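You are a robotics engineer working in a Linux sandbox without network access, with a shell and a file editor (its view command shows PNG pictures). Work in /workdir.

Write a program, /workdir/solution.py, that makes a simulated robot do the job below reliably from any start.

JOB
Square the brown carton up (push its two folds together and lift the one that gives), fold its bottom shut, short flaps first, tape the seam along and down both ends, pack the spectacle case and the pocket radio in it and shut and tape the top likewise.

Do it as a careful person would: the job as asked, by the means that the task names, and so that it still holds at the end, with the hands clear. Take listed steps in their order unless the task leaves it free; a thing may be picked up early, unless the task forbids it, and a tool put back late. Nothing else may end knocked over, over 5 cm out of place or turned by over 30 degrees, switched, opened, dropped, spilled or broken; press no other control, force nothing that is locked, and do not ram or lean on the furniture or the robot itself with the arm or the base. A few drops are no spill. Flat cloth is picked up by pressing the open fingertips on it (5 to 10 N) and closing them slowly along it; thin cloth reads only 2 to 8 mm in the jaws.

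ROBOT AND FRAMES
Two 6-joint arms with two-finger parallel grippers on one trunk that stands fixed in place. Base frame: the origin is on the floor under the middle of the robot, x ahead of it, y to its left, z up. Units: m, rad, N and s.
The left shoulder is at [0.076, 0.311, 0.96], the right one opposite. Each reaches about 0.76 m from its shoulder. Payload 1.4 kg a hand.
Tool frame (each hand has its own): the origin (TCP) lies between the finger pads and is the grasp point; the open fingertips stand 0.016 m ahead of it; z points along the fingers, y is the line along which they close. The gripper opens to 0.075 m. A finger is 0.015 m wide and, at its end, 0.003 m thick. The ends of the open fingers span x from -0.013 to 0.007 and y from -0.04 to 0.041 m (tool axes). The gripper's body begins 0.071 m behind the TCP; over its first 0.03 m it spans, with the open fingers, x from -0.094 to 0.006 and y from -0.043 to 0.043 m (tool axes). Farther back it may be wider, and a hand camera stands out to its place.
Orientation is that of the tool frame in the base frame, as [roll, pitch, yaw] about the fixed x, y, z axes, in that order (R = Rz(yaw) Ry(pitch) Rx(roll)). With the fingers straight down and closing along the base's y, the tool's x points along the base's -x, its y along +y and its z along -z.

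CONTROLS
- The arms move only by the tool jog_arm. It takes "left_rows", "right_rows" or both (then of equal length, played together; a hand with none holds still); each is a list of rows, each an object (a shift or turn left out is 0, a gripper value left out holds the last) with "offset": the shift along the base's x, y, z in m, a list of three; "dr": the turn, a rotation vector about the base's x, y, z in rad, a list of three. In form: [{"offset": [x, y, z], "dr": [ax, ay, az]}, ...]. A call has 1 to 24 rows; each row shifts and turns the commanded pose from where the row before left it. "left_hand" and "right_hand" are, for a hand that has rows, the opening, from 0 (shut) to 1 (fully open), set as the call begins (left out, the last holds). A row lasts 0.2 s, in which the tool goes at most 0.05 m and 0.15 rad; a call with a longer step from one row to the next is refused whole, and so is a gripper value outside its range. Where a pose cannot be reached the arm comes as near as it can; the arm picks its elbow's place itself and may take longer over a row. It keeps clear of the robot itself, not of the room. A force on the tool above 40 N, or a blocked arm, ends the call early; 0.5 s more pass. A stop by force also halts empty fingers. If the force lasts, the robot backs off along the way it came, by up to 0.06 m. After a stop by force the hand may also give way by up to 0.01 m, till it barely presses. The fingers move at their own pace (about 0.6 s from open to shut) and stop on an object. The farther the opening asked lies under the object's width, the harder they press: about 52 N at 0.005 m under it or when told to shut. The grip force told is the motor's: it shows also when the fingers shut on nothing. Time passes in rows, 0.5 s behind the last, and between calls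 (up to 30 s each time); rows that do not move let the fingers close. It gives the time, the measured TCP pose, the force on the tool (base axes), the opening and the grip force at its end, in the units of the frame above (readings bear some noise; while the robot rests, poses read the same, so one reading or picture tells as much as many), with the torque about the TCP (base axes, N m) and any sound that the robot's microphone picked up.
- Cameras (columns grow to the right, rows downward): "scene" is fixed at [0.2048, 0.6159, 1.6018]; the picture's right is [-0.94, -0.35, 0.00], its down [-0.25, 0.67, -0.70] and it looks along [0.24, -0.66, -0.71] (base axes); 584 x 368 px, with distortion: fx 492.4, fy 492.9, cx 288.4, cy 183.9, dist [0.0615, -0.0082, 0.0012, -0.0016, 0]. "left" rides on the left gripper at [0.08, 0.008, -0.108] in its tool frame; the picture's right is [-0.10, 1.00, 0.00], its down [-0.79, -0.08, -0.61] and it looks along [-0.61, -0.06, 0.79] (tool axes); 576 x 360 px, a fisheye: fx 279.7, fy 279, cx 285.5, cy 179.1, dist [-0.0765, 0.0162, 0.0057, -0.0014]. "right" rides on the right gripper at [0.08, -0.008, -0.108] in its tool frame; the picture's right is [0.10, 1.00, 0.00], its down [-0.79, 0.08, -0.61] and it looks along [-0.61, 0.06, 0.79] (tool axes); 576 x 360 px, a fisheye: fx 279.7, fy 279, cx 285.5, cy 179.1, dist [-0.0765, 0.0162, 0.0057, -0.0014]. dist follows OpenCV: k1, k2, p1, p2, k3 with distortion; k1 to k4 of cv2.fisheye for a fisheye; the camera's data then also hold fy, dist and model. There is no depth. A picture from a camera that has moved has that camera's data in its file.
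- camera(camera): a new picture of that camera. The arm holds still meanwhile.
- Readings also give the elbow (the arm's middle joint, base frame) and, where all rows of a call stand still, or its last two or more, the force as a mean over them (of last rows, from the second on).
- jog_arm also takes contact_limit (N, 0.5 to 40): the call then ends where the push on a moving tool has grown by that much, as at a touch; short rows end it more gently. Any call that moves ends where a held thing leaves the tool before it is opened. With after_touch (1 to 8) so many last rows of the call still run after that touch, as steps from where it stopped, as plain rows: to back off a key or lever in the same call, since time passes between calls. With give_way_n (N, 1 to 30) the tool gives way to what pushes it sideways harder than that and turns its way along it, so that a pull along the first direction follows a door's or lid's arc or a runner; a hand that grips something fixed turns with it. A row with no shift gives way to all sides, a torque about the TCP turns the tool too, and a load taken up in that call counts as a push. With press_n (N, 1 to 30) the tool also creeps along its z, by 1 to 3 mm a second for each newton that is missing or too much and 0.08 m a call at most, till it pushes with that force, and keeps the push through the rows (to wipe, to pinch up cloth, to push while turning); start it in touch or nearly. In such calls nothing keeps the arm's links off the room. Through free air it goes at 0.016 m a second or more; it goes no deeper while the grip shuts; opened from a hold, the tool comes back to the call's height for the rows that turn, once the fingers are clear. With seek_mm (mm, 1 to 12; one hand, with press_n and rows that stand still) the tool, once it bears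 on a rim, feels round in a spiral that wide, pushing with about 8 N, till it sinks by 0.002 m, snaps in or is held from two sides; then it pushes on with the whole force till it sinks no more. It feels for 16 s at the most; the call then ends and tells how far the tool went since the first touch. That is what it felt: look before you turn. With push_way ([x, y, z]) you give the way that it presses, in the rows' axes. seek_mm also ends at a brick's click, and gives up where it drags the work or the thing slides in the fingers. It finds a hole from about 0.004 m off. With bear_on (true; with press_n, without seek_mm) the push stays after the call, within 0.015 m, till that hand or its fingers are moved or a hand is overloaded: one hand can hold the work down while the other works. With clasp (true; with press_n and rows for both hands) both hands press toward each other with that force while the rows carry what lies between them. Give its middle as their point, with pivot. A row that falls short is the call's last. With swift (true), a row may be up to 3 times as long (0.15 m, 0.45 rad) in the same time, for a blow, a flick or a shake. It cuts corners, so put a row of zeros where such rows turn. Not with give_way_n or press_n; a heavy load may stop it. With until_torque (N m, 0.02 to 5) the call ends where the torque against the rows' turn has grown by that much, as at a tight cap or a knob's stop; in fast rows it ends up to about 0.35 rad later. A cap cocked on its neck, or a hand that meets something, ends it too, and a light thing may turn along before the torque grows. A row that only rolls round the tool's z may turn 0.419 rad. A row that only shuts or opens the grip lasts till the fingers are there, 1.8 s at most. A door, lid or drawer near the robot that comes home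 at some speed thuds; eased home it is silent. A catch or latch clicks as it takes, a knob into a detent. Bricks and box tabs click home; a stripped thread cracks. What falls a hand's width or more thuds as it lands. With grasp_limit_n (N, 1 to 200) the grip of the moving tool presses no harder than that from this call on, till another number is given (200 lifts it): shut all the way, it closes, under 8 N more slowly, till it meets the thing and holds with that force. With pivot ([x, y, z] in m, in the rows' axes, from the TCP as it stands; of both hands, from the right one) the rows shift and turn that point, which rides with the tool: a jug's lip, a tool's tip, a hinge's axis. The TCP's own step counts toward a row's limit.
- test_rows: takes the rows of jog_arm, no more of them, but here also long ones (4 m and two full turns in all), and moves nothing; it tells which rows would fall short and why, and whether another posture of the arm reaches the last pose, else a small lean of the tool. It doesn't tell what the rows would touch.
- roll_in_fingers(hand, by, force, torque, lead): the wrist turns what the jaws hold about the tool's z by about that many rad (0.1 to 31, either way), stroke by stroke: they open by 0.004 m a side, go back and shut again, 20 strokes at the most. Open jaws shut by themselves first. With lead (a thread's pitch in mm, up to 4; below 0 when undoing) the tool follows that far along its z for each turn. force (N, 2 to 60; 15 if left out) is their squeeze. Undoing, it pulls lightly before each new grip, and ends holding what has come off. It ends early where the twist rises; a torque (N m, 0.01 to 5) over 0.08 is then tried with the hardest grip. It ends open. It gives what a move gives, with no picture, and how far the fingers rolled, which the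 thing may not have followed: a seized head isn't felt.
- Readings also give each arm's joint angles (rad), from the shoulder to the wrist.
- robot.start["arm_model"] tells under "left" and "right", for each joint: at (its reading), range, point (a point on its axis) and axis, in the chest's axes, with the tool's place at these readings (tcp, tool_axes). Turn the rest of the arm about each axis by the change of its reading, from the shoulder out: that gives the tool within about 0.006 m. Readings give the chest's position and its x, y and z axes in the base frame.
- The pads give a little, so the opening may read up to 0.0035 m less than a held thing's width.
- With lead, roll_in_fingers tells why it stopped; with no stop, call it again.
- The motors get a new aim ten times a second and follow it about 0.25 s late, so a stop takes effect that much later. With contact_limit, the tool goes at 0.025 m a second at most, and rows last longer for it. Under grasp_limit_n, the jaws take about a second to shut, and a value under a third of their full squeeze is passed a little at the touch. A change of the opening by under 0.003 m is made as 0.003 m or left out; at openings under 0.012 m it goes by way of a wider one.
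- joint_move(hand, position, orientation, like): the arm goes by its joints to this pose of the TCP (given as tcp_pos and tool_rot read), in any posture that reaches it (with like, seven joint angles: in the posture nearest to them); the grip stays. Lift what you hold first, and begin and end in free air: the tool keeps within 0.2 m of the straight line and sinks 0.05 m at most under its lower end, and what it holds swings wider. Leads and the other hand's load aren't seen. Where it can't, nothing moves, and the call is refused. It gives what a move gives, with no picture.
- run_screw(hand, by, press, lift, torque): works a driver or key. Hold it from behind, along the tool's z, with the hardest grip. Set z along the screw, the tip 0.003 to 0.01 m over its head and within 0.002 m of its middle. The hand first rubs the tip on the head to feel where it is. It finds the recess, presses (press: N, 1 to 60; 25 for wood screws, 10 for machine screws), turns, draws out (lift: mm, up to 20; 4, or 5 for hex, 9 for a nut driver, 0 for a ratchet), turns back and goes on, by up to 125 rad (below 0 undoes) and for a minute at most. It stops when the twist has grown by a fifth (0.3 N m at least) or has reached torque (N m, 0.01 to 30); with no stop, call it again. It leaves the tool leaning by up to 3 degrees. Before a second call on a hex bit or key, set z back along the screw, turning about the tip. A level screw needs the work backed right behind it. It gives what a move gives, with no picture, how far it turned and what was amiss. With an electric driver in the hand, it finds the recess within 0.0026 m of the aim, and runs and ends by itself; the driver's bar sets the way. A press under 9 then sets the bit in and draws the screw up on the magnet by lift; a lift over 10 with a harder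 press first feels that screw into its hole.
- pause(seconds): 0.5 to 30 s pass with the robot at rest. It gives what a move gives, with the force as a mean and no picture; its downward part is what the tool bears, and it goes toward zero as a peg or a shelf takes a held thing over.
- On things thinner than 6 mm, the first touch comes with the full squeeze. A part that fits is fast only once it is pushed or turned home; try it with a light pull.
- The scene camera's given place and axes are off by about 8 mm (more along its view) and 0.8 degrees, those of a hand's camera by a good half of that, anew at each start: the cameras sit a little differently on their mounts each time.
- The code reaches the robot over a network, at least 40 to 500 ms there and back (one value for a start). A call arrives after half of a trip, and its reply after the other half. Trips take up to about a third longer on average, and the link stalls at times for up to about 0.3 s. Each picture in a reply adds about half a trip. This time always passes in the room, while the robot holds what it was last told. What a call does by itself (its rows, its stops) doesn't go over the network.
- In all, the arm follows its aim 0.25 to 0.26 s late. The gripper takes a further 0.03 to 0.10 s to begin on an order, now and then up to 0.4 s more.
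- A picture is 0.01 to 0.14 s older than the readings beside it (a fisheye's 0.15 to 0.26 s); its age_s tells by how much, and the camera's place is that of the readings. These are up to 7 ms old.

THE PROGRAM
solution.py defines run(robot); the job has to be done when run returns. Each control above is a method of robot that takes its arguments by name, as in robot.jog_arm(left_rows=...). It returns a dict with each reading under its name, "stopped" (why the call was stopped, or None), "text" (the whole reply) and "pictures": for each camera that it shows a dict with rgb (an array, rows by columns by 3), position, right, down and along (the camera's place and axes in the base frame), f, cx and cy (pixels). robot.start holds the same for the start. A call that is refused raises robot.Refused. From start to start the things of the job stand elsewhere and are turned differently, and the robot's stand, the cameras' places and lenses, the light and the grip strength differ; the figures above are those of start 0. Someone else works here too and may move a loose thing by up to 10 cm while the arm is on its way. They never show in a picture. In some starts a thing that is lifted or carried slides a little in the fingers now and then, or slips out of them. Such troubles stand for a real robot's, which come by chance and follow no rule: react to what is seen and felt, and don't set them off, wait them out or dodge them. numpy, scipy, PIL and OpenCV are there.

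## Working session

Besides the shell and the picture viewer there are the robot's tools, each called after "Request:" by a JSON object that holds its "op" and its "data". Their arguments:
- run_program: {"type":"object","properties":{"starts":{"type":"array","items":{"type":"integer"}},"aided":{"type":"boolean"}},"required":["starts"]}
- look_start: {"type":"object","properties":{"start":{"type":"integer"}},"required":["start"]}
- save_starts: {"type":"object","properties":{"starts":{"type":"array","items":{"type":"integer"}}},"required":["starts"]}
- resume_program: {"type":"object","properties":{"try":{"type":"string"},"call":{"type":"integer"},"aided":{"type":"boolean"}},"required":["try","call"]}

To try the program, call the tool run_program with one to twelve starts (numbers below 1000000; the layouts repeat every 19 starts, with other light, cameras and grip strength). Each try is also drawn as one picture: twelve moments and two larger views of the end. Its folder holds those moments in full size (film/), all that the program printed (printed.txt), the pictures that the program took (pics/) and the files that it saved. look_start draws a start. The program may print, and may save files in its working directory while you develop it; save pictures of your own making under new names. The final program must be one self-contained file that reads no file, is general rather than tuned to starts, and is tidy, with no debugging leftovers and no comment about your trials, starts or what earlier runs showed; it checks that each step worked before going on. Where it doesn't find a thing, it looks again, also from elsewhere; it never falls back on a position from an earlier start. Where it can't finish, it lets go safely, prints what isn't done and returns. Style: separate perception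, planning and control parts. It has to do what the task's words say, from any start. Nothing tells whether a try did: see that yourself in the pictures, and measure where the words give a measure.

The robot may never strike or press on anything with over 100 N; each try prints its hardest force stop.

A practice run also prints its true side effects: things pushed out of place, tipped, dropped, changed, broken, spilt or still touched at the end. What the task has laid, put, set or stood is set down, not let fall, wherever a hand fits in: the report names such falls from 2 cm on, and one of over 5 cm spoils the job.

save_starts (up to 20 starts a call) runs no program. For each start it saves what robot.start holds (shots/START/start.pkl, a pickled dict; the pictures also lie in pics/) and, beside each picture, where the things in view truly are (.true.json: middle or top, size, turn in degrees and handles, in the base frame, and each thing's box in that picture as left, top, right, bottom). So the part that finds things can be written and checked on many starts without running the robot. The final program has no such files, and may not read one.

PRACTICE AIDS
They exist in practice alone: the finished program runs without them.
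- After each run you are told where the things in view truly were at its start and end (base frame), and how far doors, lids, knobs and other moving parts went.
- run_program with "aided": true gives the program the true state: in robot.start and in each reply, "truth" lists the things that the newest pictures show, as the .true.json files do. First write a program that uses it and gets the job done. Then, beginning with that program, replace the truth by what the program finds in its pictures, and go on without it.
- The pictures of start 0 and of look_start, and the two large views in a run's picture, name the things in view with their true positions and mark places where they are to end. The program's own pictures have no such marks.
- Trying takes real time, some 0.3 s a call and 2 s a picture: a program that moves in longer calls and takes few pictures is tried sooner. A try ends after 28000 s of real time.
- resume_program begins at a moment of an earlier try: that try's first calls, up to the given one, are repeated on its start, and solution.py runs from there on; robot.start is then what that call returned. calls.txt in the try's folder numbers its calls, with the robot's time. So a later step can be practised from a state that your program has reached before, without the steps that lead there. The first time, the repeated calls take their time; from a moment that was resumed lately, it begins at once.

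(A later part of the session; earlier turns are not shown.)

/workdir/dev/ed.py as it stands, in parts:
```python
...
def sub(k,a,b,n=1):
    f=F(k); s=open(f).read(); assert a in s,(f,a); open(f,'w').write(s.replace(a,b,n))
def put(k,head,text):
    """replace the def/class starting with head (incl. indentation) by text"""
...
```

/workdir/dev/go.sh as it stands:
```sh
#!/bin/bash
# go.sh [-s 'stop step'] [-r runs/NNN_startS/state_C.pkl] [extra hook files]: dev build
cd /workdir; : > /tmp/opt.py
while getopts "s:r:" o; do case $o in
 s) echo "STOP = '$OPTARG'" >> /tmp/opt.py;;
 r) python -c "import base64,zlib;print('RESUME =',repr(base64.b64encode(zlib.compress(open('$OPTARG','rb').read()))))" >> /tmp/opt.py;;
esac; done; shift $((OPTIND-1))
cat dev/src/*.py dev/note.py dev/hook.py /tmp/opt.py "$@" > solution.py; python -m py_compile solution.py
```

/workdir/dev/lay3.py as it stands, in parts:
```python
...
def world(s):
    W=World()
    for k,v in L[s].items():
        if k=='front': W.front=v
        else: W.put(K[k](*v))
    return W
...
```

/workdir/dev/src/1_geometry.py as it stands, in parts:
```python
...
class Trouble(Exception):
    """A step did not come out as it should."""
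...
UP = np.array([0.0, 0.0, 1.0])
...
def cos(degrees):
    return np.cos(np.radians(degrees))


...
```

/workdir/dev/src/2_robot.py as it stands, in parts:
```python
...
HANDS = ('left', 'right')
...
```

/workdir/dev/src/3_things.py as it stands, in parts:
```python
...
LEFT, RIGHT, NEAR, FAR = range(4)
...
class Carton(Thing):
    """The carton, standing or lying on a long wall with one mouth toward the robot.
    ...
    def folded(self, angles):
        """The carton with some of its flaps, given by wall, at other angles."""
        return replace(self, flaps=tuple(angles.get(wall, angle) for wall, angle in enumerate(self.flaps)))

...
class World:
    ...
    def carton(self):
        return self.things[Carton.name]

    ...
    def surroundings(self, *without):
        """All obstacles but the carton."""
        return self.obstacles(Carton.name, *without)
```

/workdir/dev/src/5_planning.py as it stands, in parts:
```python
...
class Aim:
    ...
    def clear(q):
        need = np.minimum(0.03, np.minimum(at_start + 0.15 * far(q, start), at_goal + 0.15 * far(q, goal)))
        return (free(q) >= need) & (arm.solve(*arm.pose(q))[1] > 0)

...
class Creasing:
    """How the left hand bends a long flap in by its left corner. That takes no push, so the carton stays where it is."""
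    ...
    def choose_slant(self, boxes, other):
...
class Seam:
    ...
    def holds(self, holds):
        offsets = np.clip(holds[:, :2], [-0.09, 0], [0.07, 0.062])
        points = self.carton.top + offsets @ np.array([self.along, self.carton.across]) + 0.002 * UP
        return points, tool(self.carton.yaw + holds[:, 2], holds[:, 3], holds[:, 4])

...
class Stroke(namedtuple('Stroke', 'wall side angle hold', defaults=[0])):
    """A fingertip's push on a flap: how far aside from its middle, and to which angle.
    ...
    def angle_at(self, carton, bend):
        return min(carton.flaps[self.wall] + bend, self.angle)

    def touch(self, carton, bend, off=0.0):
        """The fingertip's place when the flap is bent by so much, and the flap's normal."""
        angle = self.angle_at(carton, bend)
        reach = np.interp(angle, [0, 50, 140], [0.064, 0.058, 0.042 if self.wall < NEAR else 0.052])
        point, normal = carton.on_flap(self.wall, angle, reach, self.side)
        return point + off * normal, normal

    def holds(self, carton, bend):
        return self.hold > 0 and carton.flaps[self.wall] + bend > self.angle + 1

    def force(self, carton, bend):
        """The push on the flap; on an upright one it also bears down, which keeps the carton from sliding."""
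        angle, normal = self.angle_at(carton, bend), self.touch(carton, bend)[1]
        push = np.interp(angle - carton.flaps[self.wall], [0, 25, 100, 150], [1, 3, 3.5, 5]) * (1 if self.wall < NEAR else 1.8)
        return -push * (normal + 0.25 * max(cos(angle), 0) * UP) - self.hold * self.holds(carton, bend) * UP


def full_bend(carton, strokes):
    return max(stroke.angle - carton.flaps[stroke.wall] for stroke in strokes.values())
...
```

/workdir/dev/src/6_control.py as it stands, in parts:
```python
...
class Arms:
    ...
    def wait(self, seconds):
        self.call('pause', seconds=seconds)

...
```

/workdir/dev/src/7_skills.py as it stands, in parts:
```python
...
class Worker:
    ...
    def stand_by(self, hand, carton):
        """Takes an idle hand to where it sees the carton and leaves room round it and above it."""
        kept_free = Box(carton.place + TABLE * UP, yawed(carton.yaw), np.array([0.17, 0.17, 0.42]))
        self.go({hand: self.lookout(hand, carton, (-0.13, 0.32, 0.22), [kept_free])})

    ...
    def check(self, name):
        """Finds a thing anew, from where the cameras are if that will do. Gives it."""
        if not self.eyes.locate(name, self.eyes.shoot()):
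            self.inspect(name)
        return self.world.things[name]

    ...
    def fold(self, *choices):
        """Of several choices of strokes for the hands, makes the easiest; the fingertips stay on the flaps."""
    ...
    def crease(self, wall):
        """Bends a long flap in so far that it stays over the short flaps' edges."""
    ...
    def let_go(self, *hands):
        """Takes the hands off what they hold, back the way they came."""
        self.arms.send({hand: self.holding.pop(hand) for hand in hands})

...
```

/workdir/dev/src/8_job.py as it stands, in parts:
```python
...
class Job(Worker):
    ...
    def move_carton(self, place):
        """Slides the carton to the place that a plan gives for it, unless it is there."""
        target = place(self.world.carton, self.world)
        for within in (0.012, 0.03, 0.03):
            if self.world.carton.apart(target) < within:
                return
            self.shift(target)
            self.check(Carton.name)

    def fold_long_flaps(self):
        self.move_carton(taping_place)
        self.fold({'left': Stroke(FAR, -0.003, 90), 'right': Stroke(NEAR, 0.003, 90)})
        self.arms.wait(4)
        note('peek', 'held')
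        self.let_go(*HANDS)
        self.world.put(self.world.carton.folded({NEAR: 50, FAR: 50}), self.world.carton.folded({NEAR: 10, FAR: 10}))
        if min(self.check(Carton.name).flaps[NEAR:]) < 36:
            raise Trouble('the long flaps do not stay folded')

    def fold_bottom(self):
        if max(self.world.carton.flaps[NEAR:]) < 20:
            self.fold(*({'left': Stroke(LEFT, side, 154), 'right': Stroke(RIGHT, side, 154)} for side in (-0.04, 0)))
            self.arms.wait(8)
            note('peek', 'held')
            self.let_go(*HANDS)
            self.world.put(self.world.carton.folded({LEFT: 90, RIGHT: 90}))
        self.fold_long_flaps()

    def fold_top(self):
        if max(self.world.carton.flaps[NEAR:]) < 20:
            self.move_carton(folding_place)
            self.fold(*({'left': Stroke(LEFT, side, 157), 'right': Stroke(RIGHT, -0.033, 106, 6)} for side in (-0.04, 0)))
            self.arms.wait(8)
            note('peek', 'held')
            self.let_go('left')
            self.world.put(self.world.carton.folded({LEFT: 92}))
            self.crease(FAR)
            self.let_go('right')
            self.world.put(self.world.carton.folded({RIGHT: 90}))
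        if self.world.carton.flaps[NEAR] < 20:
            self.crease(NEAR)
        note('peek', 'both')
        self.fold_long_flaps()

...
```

```bash
cd /workdir; cat dev/src/3_things.py
```

```text
# ======================================================================================================================
# The things' models
# ======================================================================================================================
CARD = 0.0033
HALF_LENGTH, HALF_WIDTH, HALF_HEIGHT, FLAP = 0.11, 0.075, 0.0456, 0.0764
END, SIDE, RIM = HALF_LENGTH + CARD, HALF_WIDTH + CARD, HALF_HEIGHT + CARD
LEFT, RIGHT, NEAR, FAR = range(4)
OUTWARD = np.array([(-1.0, 0, 0), (1.0, 0, 0), (0, -1.0, 0), (0, 1.0, 0)])
HINGE_HEIGHT = np.array([0.0416, 0.0416, HALF_HEIGHT, HALF_HEIGHT])


@dataclass(frozen=True)
class Thing:
    """Something on the table. It is made of boxes (`parts`) with rounded edges and shows in one `colour`.

    `leeway` is how far each of its parameters may be off. `probes` are points in its own level frame, each set with
    the colour that it shows.
    """
    x: float
    y: float
    yaw: float

    rounding = 0.0
    leeway = (0.05, 0.05, 20.0)

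    @property
    def place(self):
        return np.array([self.x, self.y, 0.0])

    @property
    def along(self):
        return heading(self.yaw)

    @property
    def across(self):
        return heading(self.yaw + 90)

    @property
    def axes(self):
        return yawed(self.yaw)

    def at(self, place, yaw):
        return replace(self, x=place[0], y=place[1], yaw=yaw)

    def toward(self, other, share):
        return self.at(self.place + share * (other.place - self.place), self.yaw + share * (other.yaw - self.yaw))

    def apart(self, other):
        """How far the other lies from this one, a degree of turn counting as two millimetres."""
        return np.hypot(norm(other.place - self.place), 0.002 * (other.yaw - self.yaw))

    def varied(self, by):
        return replace(self, x=self.x + by[0], y=self.y + by[1], yaw=self.yaw + by[2])

    def hull(self):
        return self.parts()


def lattice(xs, ys, z):
    return np.array([(x, y, z) for x in xs for y in ys])


def ring(half_x, half_y, z):
    return np.vstack([lattice(np.linspace(-half_x, half_x, 7), (-half_y, half_y), z),
                      lattice((-half_x, half_x), np.linspace(-half_y, half_y, 6)[1:-1], z)])


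@dataclass(frozen=True)
class Carton(Thing):
    """The carton, standing or lying on a long wall with one mouth toward the robot.

    Its x axis runs along it to the right, its z axis out of the upper (or near) mouth. `corner` is the angle between
    its walls, `flaps` are the angles by which the flaps of that mouth are folded in, `shut` tells of the other mouth.
    """
    lying: bool = True
    corner: float = 90.0
    flaps: tuple = (0.0, 0.0, 0.0, 0.0)
    shut: bool = False

    name, colour = 'carton', 'brown'

    @property
    def leeway(self):
        corner = 0.1 if self.shut else 12.0 if self.lying and self.corner > 6 else 2.0
        return (0.05, 0.05, 20.0, corner) + (1.0 if self.lying else 10.0,) * 4

    def varied(self, by):
        return replace(super().varied(by), corner=self.corner + by[3], flaps=tuple(np.add(self.flaps, by[4:])))

    def probes(self):
        corners = lattice((-0.85, 0, 0.85), (-0.88, 0, 0.88), 0)
        return [(np.vstack([b.centre + corners * b.half @ b.axes.T for b in self.at(ZERO, 0).parts()]), 'brown')]

    @property
    def axes(self):
        return yawed(self.yaw) @ about(0, np.pi / 2 * self.lying)

    @property
    def depth(self):
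        """From the middle to the lower (or far) end."""
        return RIM if self.shut else HALF_HEIGHT + FLAP

    @property
    def centre(self):
        standing = CARD + HALF_WIDTH * sin(self.corner) if self.lying else self.depth
        return self.place + (TABLE + standing) * UP

    @property
    def top(self):
        return self.centre + RIM * UP

    def folded(self, angles):
        """The carton with some of its flaps, given by wall, at other angles."""
        return replace(self, flaps=tuple(angles.get(wall, angle) for wall, angle in enumerate(self.flaps)))

    def hinge(self, wall):
        """The middle of a wall's inner face and that face's outward normal, in the carton's own frame."""
        slant = np.array([cos(self.corner), sin(self.corner), 0.0])
        if wall in (NEAR, FAR):
            return OUTWARD[wall][1] * HALF_WIDTH * slant, OUTWARD[wall]
        return OUTWARD[wall] * HALF_LENGTH, OUTWARD[wall][0] * np.cross(slant, UP)

    def flap(self, wall, angle, mouth=1):
        """A flap's hinge, its direction from there and its outer face's normal, in the carton's own frame."""
        middle, out = self.hinge(wall)
        way = mouth * UP * cos(angle) - out * sin(angle)
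        return middle + mouth * HINGE_HEIGHT[wall] * UP, way, out * cos(angle) + mouth * UP * sin(angle)

    def on_flap(self, wall, angle, reach, side=0.0):
        """A point on a flap's outer face, `reach` from the hinge and `side` along it, and the face's normal."""
        hinge, way, normal = self.flap(wall, angle)
        point = hinge + reach * way + CARD * normal + side * np.array([wall >= NEAR, wall < NEAR, 0])
        return self.centre + self.axes @ point, self.axes @ normal

    def own_parts(self):
        """For each wall: the wall, its upper flap and its lower one."""
        boxes = []
        for wall in range(4):
            middle, out = self.hinge(wall)
            half = HALF_WIDTH if wall < NEAR else HALF_LENGTH
            boxes.append(Box(middle + out * CARD / 2, frame(out, UP), np.array([HINGE_HEIGHT[wall], half, CARD / 2])))
            for mouth, angle in ((1, self.flaps[wall]), (-1, 90 * self.shut)):
                hinge, way, normal = self.flap(wall, angle, mouth)
                boxes.append(Box(hinge + way * FLAP / 2 + normal * CARD / 2, frame(normal, way),
                                 np.array([FLAP / 2, half - 0.002, CARD / 2])))
        return boxes

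    def parts(self):
        return placed(self.own_parts(), self.centre, self.axes)

    def hull(self):
        rise = HALF_HEIGHT + CARD + FLAP * max(cos(min(self.flaps)), 0)
        half = np.array([END + HALF_WIDTH * abs(cos(self.corner)), HALF_WIDTH * sin(self.corner) + CARD,
                         (rise + self.depth) / 2])
        return placed([Box((rise - self.depth) / 2 * UP, np.eye(3), half)], self.centre, self.axes)


@dataclass(frozen=True)
class Item(Thing):
    """A block-shaped thing that stands on a surface at height `base`; its x axis is its long one."""
    base: float = TABLE + 0.004
    lean: float = 0.0

    WEIGHT, MASS_CENTRE = 1.2, ZERO

    @property
    def centre(self):
        return self.place + (self.base + self.half[2]) * UP

    @property
    def axes(self):
        return yawed(self.yaw) @ about(0, np.radians(self.lean))

    @classmethod
    def own_spheres(cls):
        length, width, height = cls.half
        radius = min(width, height)
        corners = np.vstack([lattice(np.linspace(-1, 1, 4), (-1, 1), z) for z in (-1, 1)]) * np.subtract(cls.half, radius)
        return np.unique(np.column_stack([corners, np.full(len(corners), radius)]), axis=0)

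    @classmethod
    def own_parts(cls):
        return [Box(ZERO, np.eye(3), np.array(cls.half))]

    def parts(self):
        return placed(self.own_parts(), self.centre, self.axes)

    def probes(self):
        top = lattice(np.linspace(-0.88, 0.88, 9), (-0.6, 0, 0.6), 2) * self.half
        return [(top + (self.base - 0.4 * self.rounding) * UP, self.colour)]


class Case(Item):
    name, colour, half, rounding, width = 'spectacle case', 'red', (0.075, 0.026, 0.018), 0.0115, 0.052


class Radio(Item):
    name, colour, half, rounding, width = 'pocket radio', 'blue', (0.05, 0.015, 0.0285), 0.004, 0.03


class Tray(Thing):
    name = 'tray'

    def parts(self):
        return [Box(self.place + (TABLE + 0.007) * UP, yawed(self.yaw), np.array([0.11, 0.08, 0.007]))]

    def probes(self):
        return [(ring(0.103, 0.073, TABLE + 0.01), 'dark'), (ring(0.123, 0.093, TABLE + 0.005), 'table')]


class Leaflet(Thing):
    """The folded sheet that stands behind the work like a tent; its origin is the middle of its front foot."""
    name = 'leaflet'

    def parts(self):
        face = Box(np.array([0, 0.052, TABLE + 0.131]), about(0, np.radians(-20)), np.array([0.21, 0.004, 0.141]))
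        return placed([face, span((-0.21, 0.09, TABLE), (0.21, 0.193, TABLE + 0.265))], self.place, yawed(self.yaw))

    def probes(self):
        def on_face(xs, rises):
            return np.array([(x, 0.364 * rise, TABLE + rise) for x in xs for rise in rises])

        margin = [on_face(np.linspace(-0.2, 0.2, 11), [0.008]), on_face((-0.202, 0.202), np.linspace(0.03, 0.24, 6))]
        drawings = on_face(np.add.outer((-0.145, -0.045, 0.055, 0.155), (-0.01, 0.01)).ravel(), (0.055, 0.07, 0.16, 0.175))
        beside = [lattice(np.linspace(-0.2, 0.2, 11), [-0.015], TABLE), lattice((-0.23, 0.23), (0, 0.04, 0.08), TABLE)]
        return [(np.vstack(margin), 'paper'), (drawings, 'brown'), (np.vstack(beside), 'worktop')]


class Gun(Thing):
    """The tape gun on its side. Its origin is where it is gripped, its x axis runs along the handle to the roller."""
    name, colour, rounding, width = 'tape gun', 'bright', 0.001, 0.022

    HEIGHT, WEIGHT = 0.021, 5.0
    ROLL, ROLL_RADIUS = np.array([0.111, 0.027, 0.009]), 0.053
    ROLLER, ROLLER_RADIUS = np.array([0.216, -0.032, 0.008]), 0.012
    MASS_CENTRE = np.array([0.085, 0.018, 0.008])
    HANDLE = span((-0.079, -0.011, -0.007), (0.043, 0.011, 0.023))
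    RUN = Box(np.array([0.184, 0.003, 0.008]), yawed(-62), np.array([0.054, 0.0012, 0.024]))

    @property
    def centre(self):
        return self.place + (TABLE + self.HEIGHT) * UP

    @classmethod
    def own_parts(cls):
        """The handle, the tape's run to the roller, and the roll as a twelve-sided prism."""
        half = np.array([cls.ROLL_RADIUS * 0.983, cls.ROLL_RADIUS * 0.263 + 0.002, 0.026])
        return [cls.HANDLE, cls.RUN] + [Box(cls.ROLL, yawed(a), half) for a in range(0, 180, 30)]

    @classmethod
    def own_spheres(cls):
        spheres = [(x, 0, z, 0.014) for x in (-0.068, -0.035, 0, 0.035) for z in (-0.004, 0.02)]
        spheres += [(*(cls.ROLL + 0.028 * heading(a)), 0.031) for a in range(0, 360, 60)]
        nose = ((0.216, -0.032), (0.193, -0.012), (0.17, -0.002))
        return np.array(spheres + [(x, y, z, 0.013) for x, y in nose for z in (-0.009, 0.025)])

    def parts(self):
        return placed(self.own_parts(), self.centre, self.axes)

    def probes(self):
        top = self.ROLL + (TABLE + self.HEIGHT + 0.026) * UP
        circle = np.array([heading(a) for a in range(0, 360, 30)])
        handle = lattice(np.linspace(-0.072, 0.036, 8), (-0.005, 0.005), TABLE + self.HEIGHT + 0.018)
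        return [(np.vstack([handle, top + 0.022 * circle]), 'red'), (top + 0.044 * circle, 'brown')]

    def hull(self):
        body = [self.HANDLE, Box(self.ROLL, np.eye(3), np.array([0.05, 0.05, 0.029])),
                span((0.14, -0.044, -0.021), (0.228, 0.01, 0.035))]
        return placed(body, self.centre, self.axes)


class Held:
    """A kind of thing between fingers that close along its y axis. It can slide there, and pivot about that axis."""
    leeway = (0.015, 0.004, 0.008, 1.5, 10.0, 1.5)

    def __init__(self, kind, centre, axes):
        self.kind, self.centre, self.axes = kind, centre, axes
        self.colour, self.rounding = kind.colour, kind.rounding

    def varied(self, by):
        return Held(self.kind, self.centre + self.axes @ by[:3], self.axes @ turned(np.radians(by[3:])))

    def parts(self):
        return placed(self.kind.own_parts(), self.centre, self.axes)


class World:
    """What is known of the table: the things on it by name, the x of its front edge, and the places to be kept free.

    After a move that may have failed, a thing has other states in which it may be, until it is seen again.
    """

    def __init__(self):
        self.things, self.otherwise, self.front, self.reserved = {}, {}, None, []

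    @property
    def carton(self):
        return self.things[Carton.name]

    def put(self, thing, *otherwise):
        self.things[thing.name], self.otherwise[thing.name] = thing, otherwise

    def obstacles(self, *without):
        return [box for name, thing in self.things.items() if name not in without for box in thing.hull()]

    def surroundings(self, *without):
        """All obstacles but the carton."""
        return self.obstacles(Carton.name, *without)
```

```bash
cd /workdir; cat dev/ed.py dev/dry.sh; cat dev/dry.py; cat dev/note.py; cat dev/off.py; cat dev/lay3.py | head -40
```

```text
import re,glob
def F(k): return glob.glob('/workdir/dev/src/%d_*.py'%k)[0]
def sub(k,a,b,n=1):
    f=F(k); s=open(f).read(); assert a in s,(f,a); open(f,'w').write(s.replace(a,b,n))
def put(k,head,text):
    """replace the def/class starting with head (incl. indentation) by text"""
    f=F(k); L=open(f).read().split('\n'); i=[n for n,l in enumerate(L) if l.startswith(head)]; assert len(i)==1,(head,i); i=i[0]
    ind=len(head)-len(head.lstrip()); j=i+1
    while j<len(L) and (not L[j].strip() or len(L[j])-len(L[j].lstrip())>ind): j+=1
    while not L[j-1].strip(): j-=1
    new=text.strip('\n').split('\n') if text.strip() else []
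    if not new:
        while j<len(L) and not L[j].strip(): j+=1
    open(f,'w').write('\n'.join(L[:i]+new+L[j:]))
def before(k,head,text):
    f=F(k); s=open(f).read(); assert s.count('\n'+head)==1,(head,s.count('\n'+head))
    open(f,'w').write(s.replace('\n'+head,'\n'+text.strip('\n')+('\n\n' if head.startswith(' ') else '\n\n\n')+head))
#!/bin/bash
cd /workdir/dev; a=(); b=(); i=0; for s in "$@"; do if ((i++%2)); then b+=($s); else a+=($s); fi; done
export OMP_NUM_THREADS=1 OPENBLAS_NUM_THREADS=1
python dry.py ${a[@]} > /tmp/d1.txt 2>&1 & python dry.py ${b[@]} > /tmp/d2.txt 2>&1; wait
cat /tmp/d1.txt /tmp/d2.txt | sed 's/attitude left /L/; s/attitude right /R/; s/ place//; s/^ *//' | grep -v '^[LR]1\.[0-9]*$' | uniq | tr '\n' ';' | sed 's/=====/\n=====/g'; echo
# dry run with stub eyes: python dry.py starts...
import os,sys,glob,json,pickle,time,traceback
for f in sorted(glob.glob('/workdir/dev/src/*.py'))+['/workdir/dev/note.py']: exec(compile(open(f).read(),f,'exec'))
_rj=read_joints; exec(open('/workdir/dev/tru.py').read()); read_joints=_rj
QUIET|={'clasp','fold','roll','gap','pressing','STEP','upend','crease','peek'}
_n=note; STEP=['']
def note(tag,*a):
    if tag=='STEP': STEP[0]=a[0]
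    if tag=='TROUBLE': print('TROUBLE',STEP[0][:14],[f.name for f in traceback.extract_tb(a[0].__traceback__)[2:]]); raise SystemError(str(a[0]))
    v=a[1] if tag=='attitude' else min(a[1]) if tag=='strokes' else max(a[0]) if tag=='packing for' else a[0] if a else 9
    if tag not in QUIET and isinstance(v,float) and v<float(os.environ.get("LOW",0.39)): print('['+STEP[0][:12]+']',tag,*(map(_fmt,a[:2]) if tag!='strokes' else [_fmt(v)]))
class Fake:
    Refused=KeyError
    def __init__(s,n):
        s.start=pickle.load(open(f'/workdir/shots/{n}/start.pkl','rb')); s.now=dict(s.start); s.width=0.003; s.calls=0; s.rows=0; s.pics=0
    def jog_arm(s,**kw):
        s.now=dict(s.now); s.calls+=1
        for h in ('left','right'):
            p=np.array(s.now[h+'_tcp_pos']); R=Rotation.from_euler('xyz',s.now[h+'_tool_rot'])
            for r in kw.get(h+'_rows',[]):
                assert norm(np.array(r['offset']))<=0.05 and norm(np.array(r['dr']))<=0.15
                p=p+r['offset']; R=Rotation.from_rotvec(r['dr'])*R; s.rows+=1
            s.now[h+'_tcp_pos']=p; s.now[h+'_tool_rot']=R.as_euler('xyz')
            if h+'_hand' in kw: s.now[h+'_finger_gap']=kw[h+'_hand']*0.075 if 'grasp_limit_n' not in kw else s.width
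        return s.now
    def __getattr__(s,k): return lambda **kw: s.now
LAY=pickle.load(open('/workdir/dev/layouts.pkl','rb'))
def survey_(s,views):
    for k,v in LAY[N].items():
        if k=='front': s.world.front=v
        else: s.world.put({'carton':lambda *a:Carton(*a,corner=2.0),'tape gun':Gun,'spectacle case':Case,'pocket radio':Radio,'tray':Tray,'leaflet':Leaflet}[k](*v))
    return True
def shoot_(s,names=(1,2,3)): s.arms.robot.pics+=len(names); return []
Eyes.survey=survey_; Eyes.shoot=shoot_; Eyes.first_views=shoot_; Eyes.locate_load=lambda *a: True; Worker.check_tape=lambda s: s.go({h:s.lookout(h,s.world.carton,(-.17,.2,.24)) for h in HANDS}); Worker.feel_card=lambda *a: None
def loc_(s,n,v):
    t=s.world.things[n]
    if n=='carton' and t.lying and t.corner>86: t=replace(t,corner=90)
    s.world.put(t); return True
Eyes.locate=loc_
_roll=Roller.roll
def roll_(s,*st,**k): _roll(s,*st,**k); return 'snap' if st[0][2]==58 else 'rip'
Roller.roll=roll_
_send=Arms.send; _take=Worker.take
def send_(s,aims,step=0.02,**o):
    for h,P in aims.items():
        cmd=[s.lead(h,a) for a in P]; off=max(norm(c[0]-a.pose()[0]) for c,a in zip(cmd,P))
        m=ARMS[h].solve(*poses_of(P))[1].min(); mc=ARMS[h].solve(*map(np.array,zip(*cmd)))[1].min()
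        if m<0.08 or mc<0.02 or (off>0.095 and sys._getframe(2).f_code.co_name!='prise'): print('   !!',h,'margin %.2f cmd %.2f offset %.3f'%(m,mc,off),sys._getframe(1).f_code.co_name,sys._getframe(2).f_code.co_name,sys._getframe(3).f_code.co_name)
    _send(s,aims,step,**o); s.robot.now=s.reading=dict(s.reading); keep=s.robot.now
    for h,P in aims.items():
        p,R=P[-1].pose(); keep[h+'_tcp_pos']=p; keep[h+'_tool_rot']=Rotation.from_matrix(R).as_euler('xyz')
    a,b=(s.spheres(h) for h in HANDS); d=(sphere_distance(a[:,:3],b)-a[:,3]).min()
    if d<0.025: print('   !! hands %.3f'%d,sys._getframe(2).f_code.co_name,sys._getframe(3).f_code.co_name)
    return {h:ZERO for h in aims}
def jog_(s,**kw):
    s.calls+=1; s.now=dict(s.now)
    for h in HANDS:
        s.rows+=len(kw.get(h+'_rows',[]))
        if h+'_hand' in kw: s.now[h+'_finger_gap']=kw[h+'_hand']*0.075 if 'grasp_limit_n' not in kw else s.width
    return s.now
def take_(s,hand,grasp,*a):
    s.arms.robot.width=grasp.kind.width; r=_take(s,hand,grasp,*a); s.arms.robot.width=0.003; return r
Arms.send=send_; Worker.take=take_; Fake.jog_arm=jog_
for N in map(int,sys.argv[1:]):
    print('=====',N); F=Fake(N); t=time.time()
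    try: run(F)
    except Exception as e: print('FAIL',repr(e),[f.name+':%d'%f.lineno for f in traceback.extract_tb(e.__traceback__)[2:]])
    print(F.calls,'calls',F.rows,'rows',F.pics,'pictures','%.0f s'%(time.time()-t))


QUIET = set()
def _fmt(v):
    if isinstance(v, Carton): return 'C(%.3f %.3f %.1f %s c%.1f %s)' % (v.x, v.y, v.yaw, 'ly' if v.lying else 'up', v.corner, np.round(v.flaps).astype(int).tolist())
    if isinstance(v, Thing): return '%s(%.3f %.3f %.1f)' % (v.name[:4], v.x, v.y, v.yaw)
    if isinstance(v, dict): return ' '.join(_fmt(x) for x in v.values())
    if isinstance(v, np.ndarray) and v.shape == (3,) and abs(v).max() < 0.12: return str(np.round(1000 * v).astype(int).tolist()).replace(', ', ' ')
    if isinstance(v, (np.ndarray, list, tuple)): return '(' + ' '.join(_fmt(x) for x in v) + ')'
    if isinstance(v, (float, np.floating)): return '%.3g' % v
    return str(v)
def note(tag, *a):
    if tag not in QUIET: print(tag, *map(_fmt, a), flush=True)
# offline: all src + hook helpers
import sys,glob,pickle,json,time
OFFLINE=1
for f in sorted(glob.glob('/workdir/dev/src/*.py'))+['/workdir/dev/note.py','/workdir/dev/hook.py']: exec(compile(open(f).read(),f,'exec'))
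def looks(r): return pickle.load(open(glob.glob(f'/workdir/runs/{r}*/looks.pkl')[0],'rb'))
def state(r,c): return thaw(pickle.load(open(glob.glob(f'/workdir/runs/{r}*/state_{c}.pkl')[0],'rb')))
from PIL import Image
def views_of(r, look):
    """rebuild the View objects of a logged look"""
    d = glob.glob(f'/workdir/runs/{r}*/')[0]; files = sorted(glob.glob(d + 'pics/*.png'), key=lambda f: int(os.path.basename(f).split('_')[0]))
    calls = [l.split() for l in open(d + 'calls.txt') if l.strip().endswith('camera')]; calls = [int(c[0]) for c in calls]
    files = [f for f in files if int(os.path.basename(f).split('_')[0]) > 0]
    of = dict(zip(calls[::-1], files[::-1])); cal = thaw(look['cal']); out = []
    for raw in look['views']:
        f = of[raw['call']] if raw['call'] else d + 'pics/000_%s.png' % raw['name']
        assert raw['name'] in f, (f, raw['name'], raw['call'])
        pic = dict(raw['lens'], rgb=np.array(Image.open(f).convert('RGB'))); J = {h: read_joints(raw['reading'], h) for h in HANDS}
        v = View(raw['name'], pic, J.get(raw['name']), np.vstack([ARMS[h].spheres(J[h], raw['shapes'][h]) for h in HANDS]), raw['tint']); v.raw = raw; v.file = f
        out.append(cal.correct(v))
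    return out, cal
def cal_pose(cal, reading, hand):
    o, s = cal.offsets(hand); t, a = ARMS[hand].pose(read_joints(reading, hand) + o); return t + s, a
def draw(view, things, scale=2, screens=(), reach=4):
    I = cv2.resize(view.lens['rgb'][..., ::-1], None, fx=scale, fy=scale, interpolation=cv2.INTER_CUBIC)
    for th, col in zip(things, ((255, 255, 0), (255, 0, 255), (0, 255, 255))):
        B = th.parts(); m = edge_marks(B)
        for p in view.project(mark_points(B, *m[:2])):
            if abs(p).max() < 2000: cv2.circle(I, tuple(np.round(scale * (p + .5) - .5).astype(int)), 0, col)
    if things and reach:
        for p in match_outline(view, things[0], edge_marks(core_of(things[0])), list(screens), reach).pixels: cv2.circle(I, tuple(np.round(scale * (p + .5) - .5).astype(int)), 1, (0, 255, 0))
    return I
exec(open('/workdir/dev/off.py').read())
L=pickle.load(open('layouts.pkl','rb'))
K={'carton':lambda *a:Carton(*a,corner=2.0),'tape gun':Gun,'spectacle case':Case,'pocket radio':Radio,'tray':Tray,'leaflet':Leaflet}
def world(s):
    W=World()
    for k,v in L[s].items():
        if k=='front': W.front=v
        else: W.put(K[k](*v))
    return W
def px(p): return (int(130+ (-p[1]-0.2)*200), int(190-(p[0]-0.1)*200))
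def sketch(W,label,extra=()):
    I=np.full((200,260,3),255,np.uint8); cv2.line(I,px((W.front,.5)),px((W.front,-.9)),(0,0,0)); cv2.putText(I,label,(2,12),0,.45,(0,0,0))
    for h in HANDS: cv2.circle(I,px(ARMS[h].base+[.04,0,0]),3,(0,0,255),-1)
    for t,col in [(t,(90,90,90)) for t in W.things.values()]+list(extra):
        for b in t.hull():
            P=b.centre+np.array([[a,c,d] for a in(-1,1) for c in(-1,1) for d in (-1,1)])*b.half@b.axes.T
            cv2.polylines(I,[cv2.convexHull(np.array([px(p) for p in P]))],True,col)
    return I
def sheet(S,name,cols=5):
    S=S+[0*S[0]+255]*(-len(S)%cols); cv2.imwrite(name,np.vstack([np.hstack(S[i:i+cols]) for i in range(0,len(S),cols)]))
```

```bash
cd /workdir/dev; cat > /tmp/t.py <<'E'
exec(open('/workdir/dev/lay3.py').read())
R=[]
def note(tag,*a):
    if tag=='creasing': R.append('%.2f@%d'%a)
far=np.array([[0,-2,0,0.01]])
for s in (0,3,15,16,10,7):
    W=world(s); out=[]
    for shut in (False,True):
        c=Carton(0,0,0,lying=False,shut=shut,flaps=(90,90,0,0))
        for pl in (folding_place,taping_place):
            t=pl(c,W); R.clear()
            Creasing(t,FAR).choose_slant(W.surroundings(),far); Creasing(t.folded({FAR:32}),NEAR).choose_slant(W.surroundings(),far)
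            out.append('%s(%.2f %.2f %d) %s'%(pl.__name__[:4],t.x,t.y,t.yaw,' '.join(R)))
    print(s,' | '.join(out))
E
python /tmp/t.py
```

```text
0 fold(0.42 -0.13 -80) 0.97@82 0.84@88 | tapi(0.44 -0.14 -46) 0.90@80 0.59@86 | fold(0.42 -0.13 -80) 0.40@76 0.54@84 | tapi(0.49 -0.13 -48) 0.55@76 0.30@82
3 fold(0.43 -0.23 -80) 1.26@86 0.97@90 | tapi(0.46 -0.24 -49) 1.32@86 0.98@90 | fold(0.43 -0.23 -80) 0.87@80 0.28@80 | tapi(0.45 -0.24 -56) 0.76@80 0.56@84
15 fold(0.44 -0.19 -80) 1.24@84 0.97@90 | tapi(0.48 -0.16 -45) 1.08@82 0.77@88 | fold(0.43 -0.18 -80) 0.64@78 0.55@84 | tapi(0.45 -0.15 -53) 0.51@76 0.29@80
16 fold(0.42 -0.13 -79) 0.97@82 0.84@88 | tapi(0.44 -0.14 -46) 0.90@80 0.61@86 | fold(0.42 -0.13 -80) 0.40@76 0.54@84 | tapi(0.49 -0.13 -48) 0.55@76 0.30@82
10 fold(0.42 -0.13 -80) 0.97@82 0.84@88 | tapi(0.44 -0.14 -46) 0.90@80 0.59@86 | fold(0.42 -0.13 -80) 0.40@76 0.54@84 | tapi(0.49 -0.13 -48) 0.55@76 0.30@82
7 fold(0.42 -0.13 -80) 0.97@82 0.84@88 | tapi(0.44 -0.14 -46) 0.90@80 0.59@86 | fold(0.42 -0.13 -80) 0.39@76 0.54@84 | tapi(0.49 -0.13 -48) 0.55@76 0.32@82
```

```bash
cd /workdir/dev; cat > /tmp/e.py <<'E'
from ed import *
put(8,'    def fold_long_flaps','''
    def fold_long_flaps(self):
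        """Creases each long flap by itself, then folds both right down together so that they stay half shut."""
        for wall in (FAR, NEAR):
            if self.world.carton.flaps[wall] < 20:
                self.stand_by('right', self.world.carton)
                self.crease(wall)
        if min(self.check(Carton.name).flaps[NEAR:]) < 20:
            raise Trouble('a long flap springs back up')
        self.move_carton(taping_place)
        self.fold({'left': Stroke(FAR, -0.003, 90), 'right': Stroke(NEAR, 0.003, 90)})
        self.arms.wait(4)
        note('peek', 'held')
        self.let_go(*HANDS)
        self.world.put(self.world.carton.folded({NEAR: 50, FAR: 50}), self.world.carton.folded({NEAR: 30, FAR: 30}))
        if min(self.check(Carton.name).flaps[NEAR:]) < 42:
            raise Trouble('the long flaps do not stay folded')
''')
sub(8,'''        if self.world.carton.flaps[NEAR] < 20:
            self.crease(NEAR)
        note('peek', 'both')
''','')
sub(8,'''        if max(self.world.carton.flaps[NEAR:]) < 20:
            self.fold(*({'left': Stroke(LEFT, side, 154)''','''        if max(self.world.carton.flaps[NEAR:]) < 20:
            self.move_carton(folding_place)
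            self.fold(*({'left': Stroke(LEFT, side, 154)''')
put(5,'    def force(self, carton, bend)','''
    def force(self, carton, bend):
        """The push on the flap; on an upright one it also bears down, which keeps the carton from sliding."""
        angle, normal = self.angle_at(carton, bend), self.touch(carton, bend)[1]
        push = np.interp(angle, [0, 100, 143, 154], [3, 3.5, 5, 7]) if self.wall < NEAR else 5.5
        push *= np.interp(angle - carton.flaps[self.wall], [0, 25], [0.3, 1])
        return -push * (normal + 0.25 * max(cos(angle), 0) * UP) - self.hold * self.holds(carton, bend) * UP
''')
sub(5,"reach = np.interp(angle, [0, 50, 140], [0.064, 0.058, 0.042 if self.wall < NEAR else 0.052])","reach = np.interp(angle, [0, 50, 140], [0.064, 0.058, 0.042]) if self.wall < NEAR else 0.054")
sub(8,'''        for within in (0.012, 0.03, 0.03):''','''        for within in (0.02, 0.03, 0.03):''')
E
PYTHONPATH=. python /tmp/e.py; ./dry.sh 0 15; cd ..; dev/go.sh
```

```text
===== 0;!! hands 0.021 track reach;!! hands 0.019 tape seal;!! hands 0.022 track roll;The carton is packed and taped.;439 calls 3058 rows 136 pictures 38 s;/workdir/dev/src/7_skills.py:20: UserWarning: Gimbal lock detected. Setting third angle to zero since it is not possible to uniquely determine all angles.;self.arms.travel(hand, aims[hand], boxes or self.world.obstacles(), gap);/workdir/dev/src/6_control.py:100: UserWarning: Gimbal lock detected. Setting third angle to zero since it is not possible to uniquely determine all angles.;errors = self.sweep(aims_at, values, step);
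===== 15;[folding the ] L-0.0414;[folding the ] strokes -0.0414;[packing the ] packing for (0.21 -0.13 0.25 -0.16 0.29 -0.23);The carton is packed and taped.;446 calls 3168 rows 136 pictures 42 s;
```

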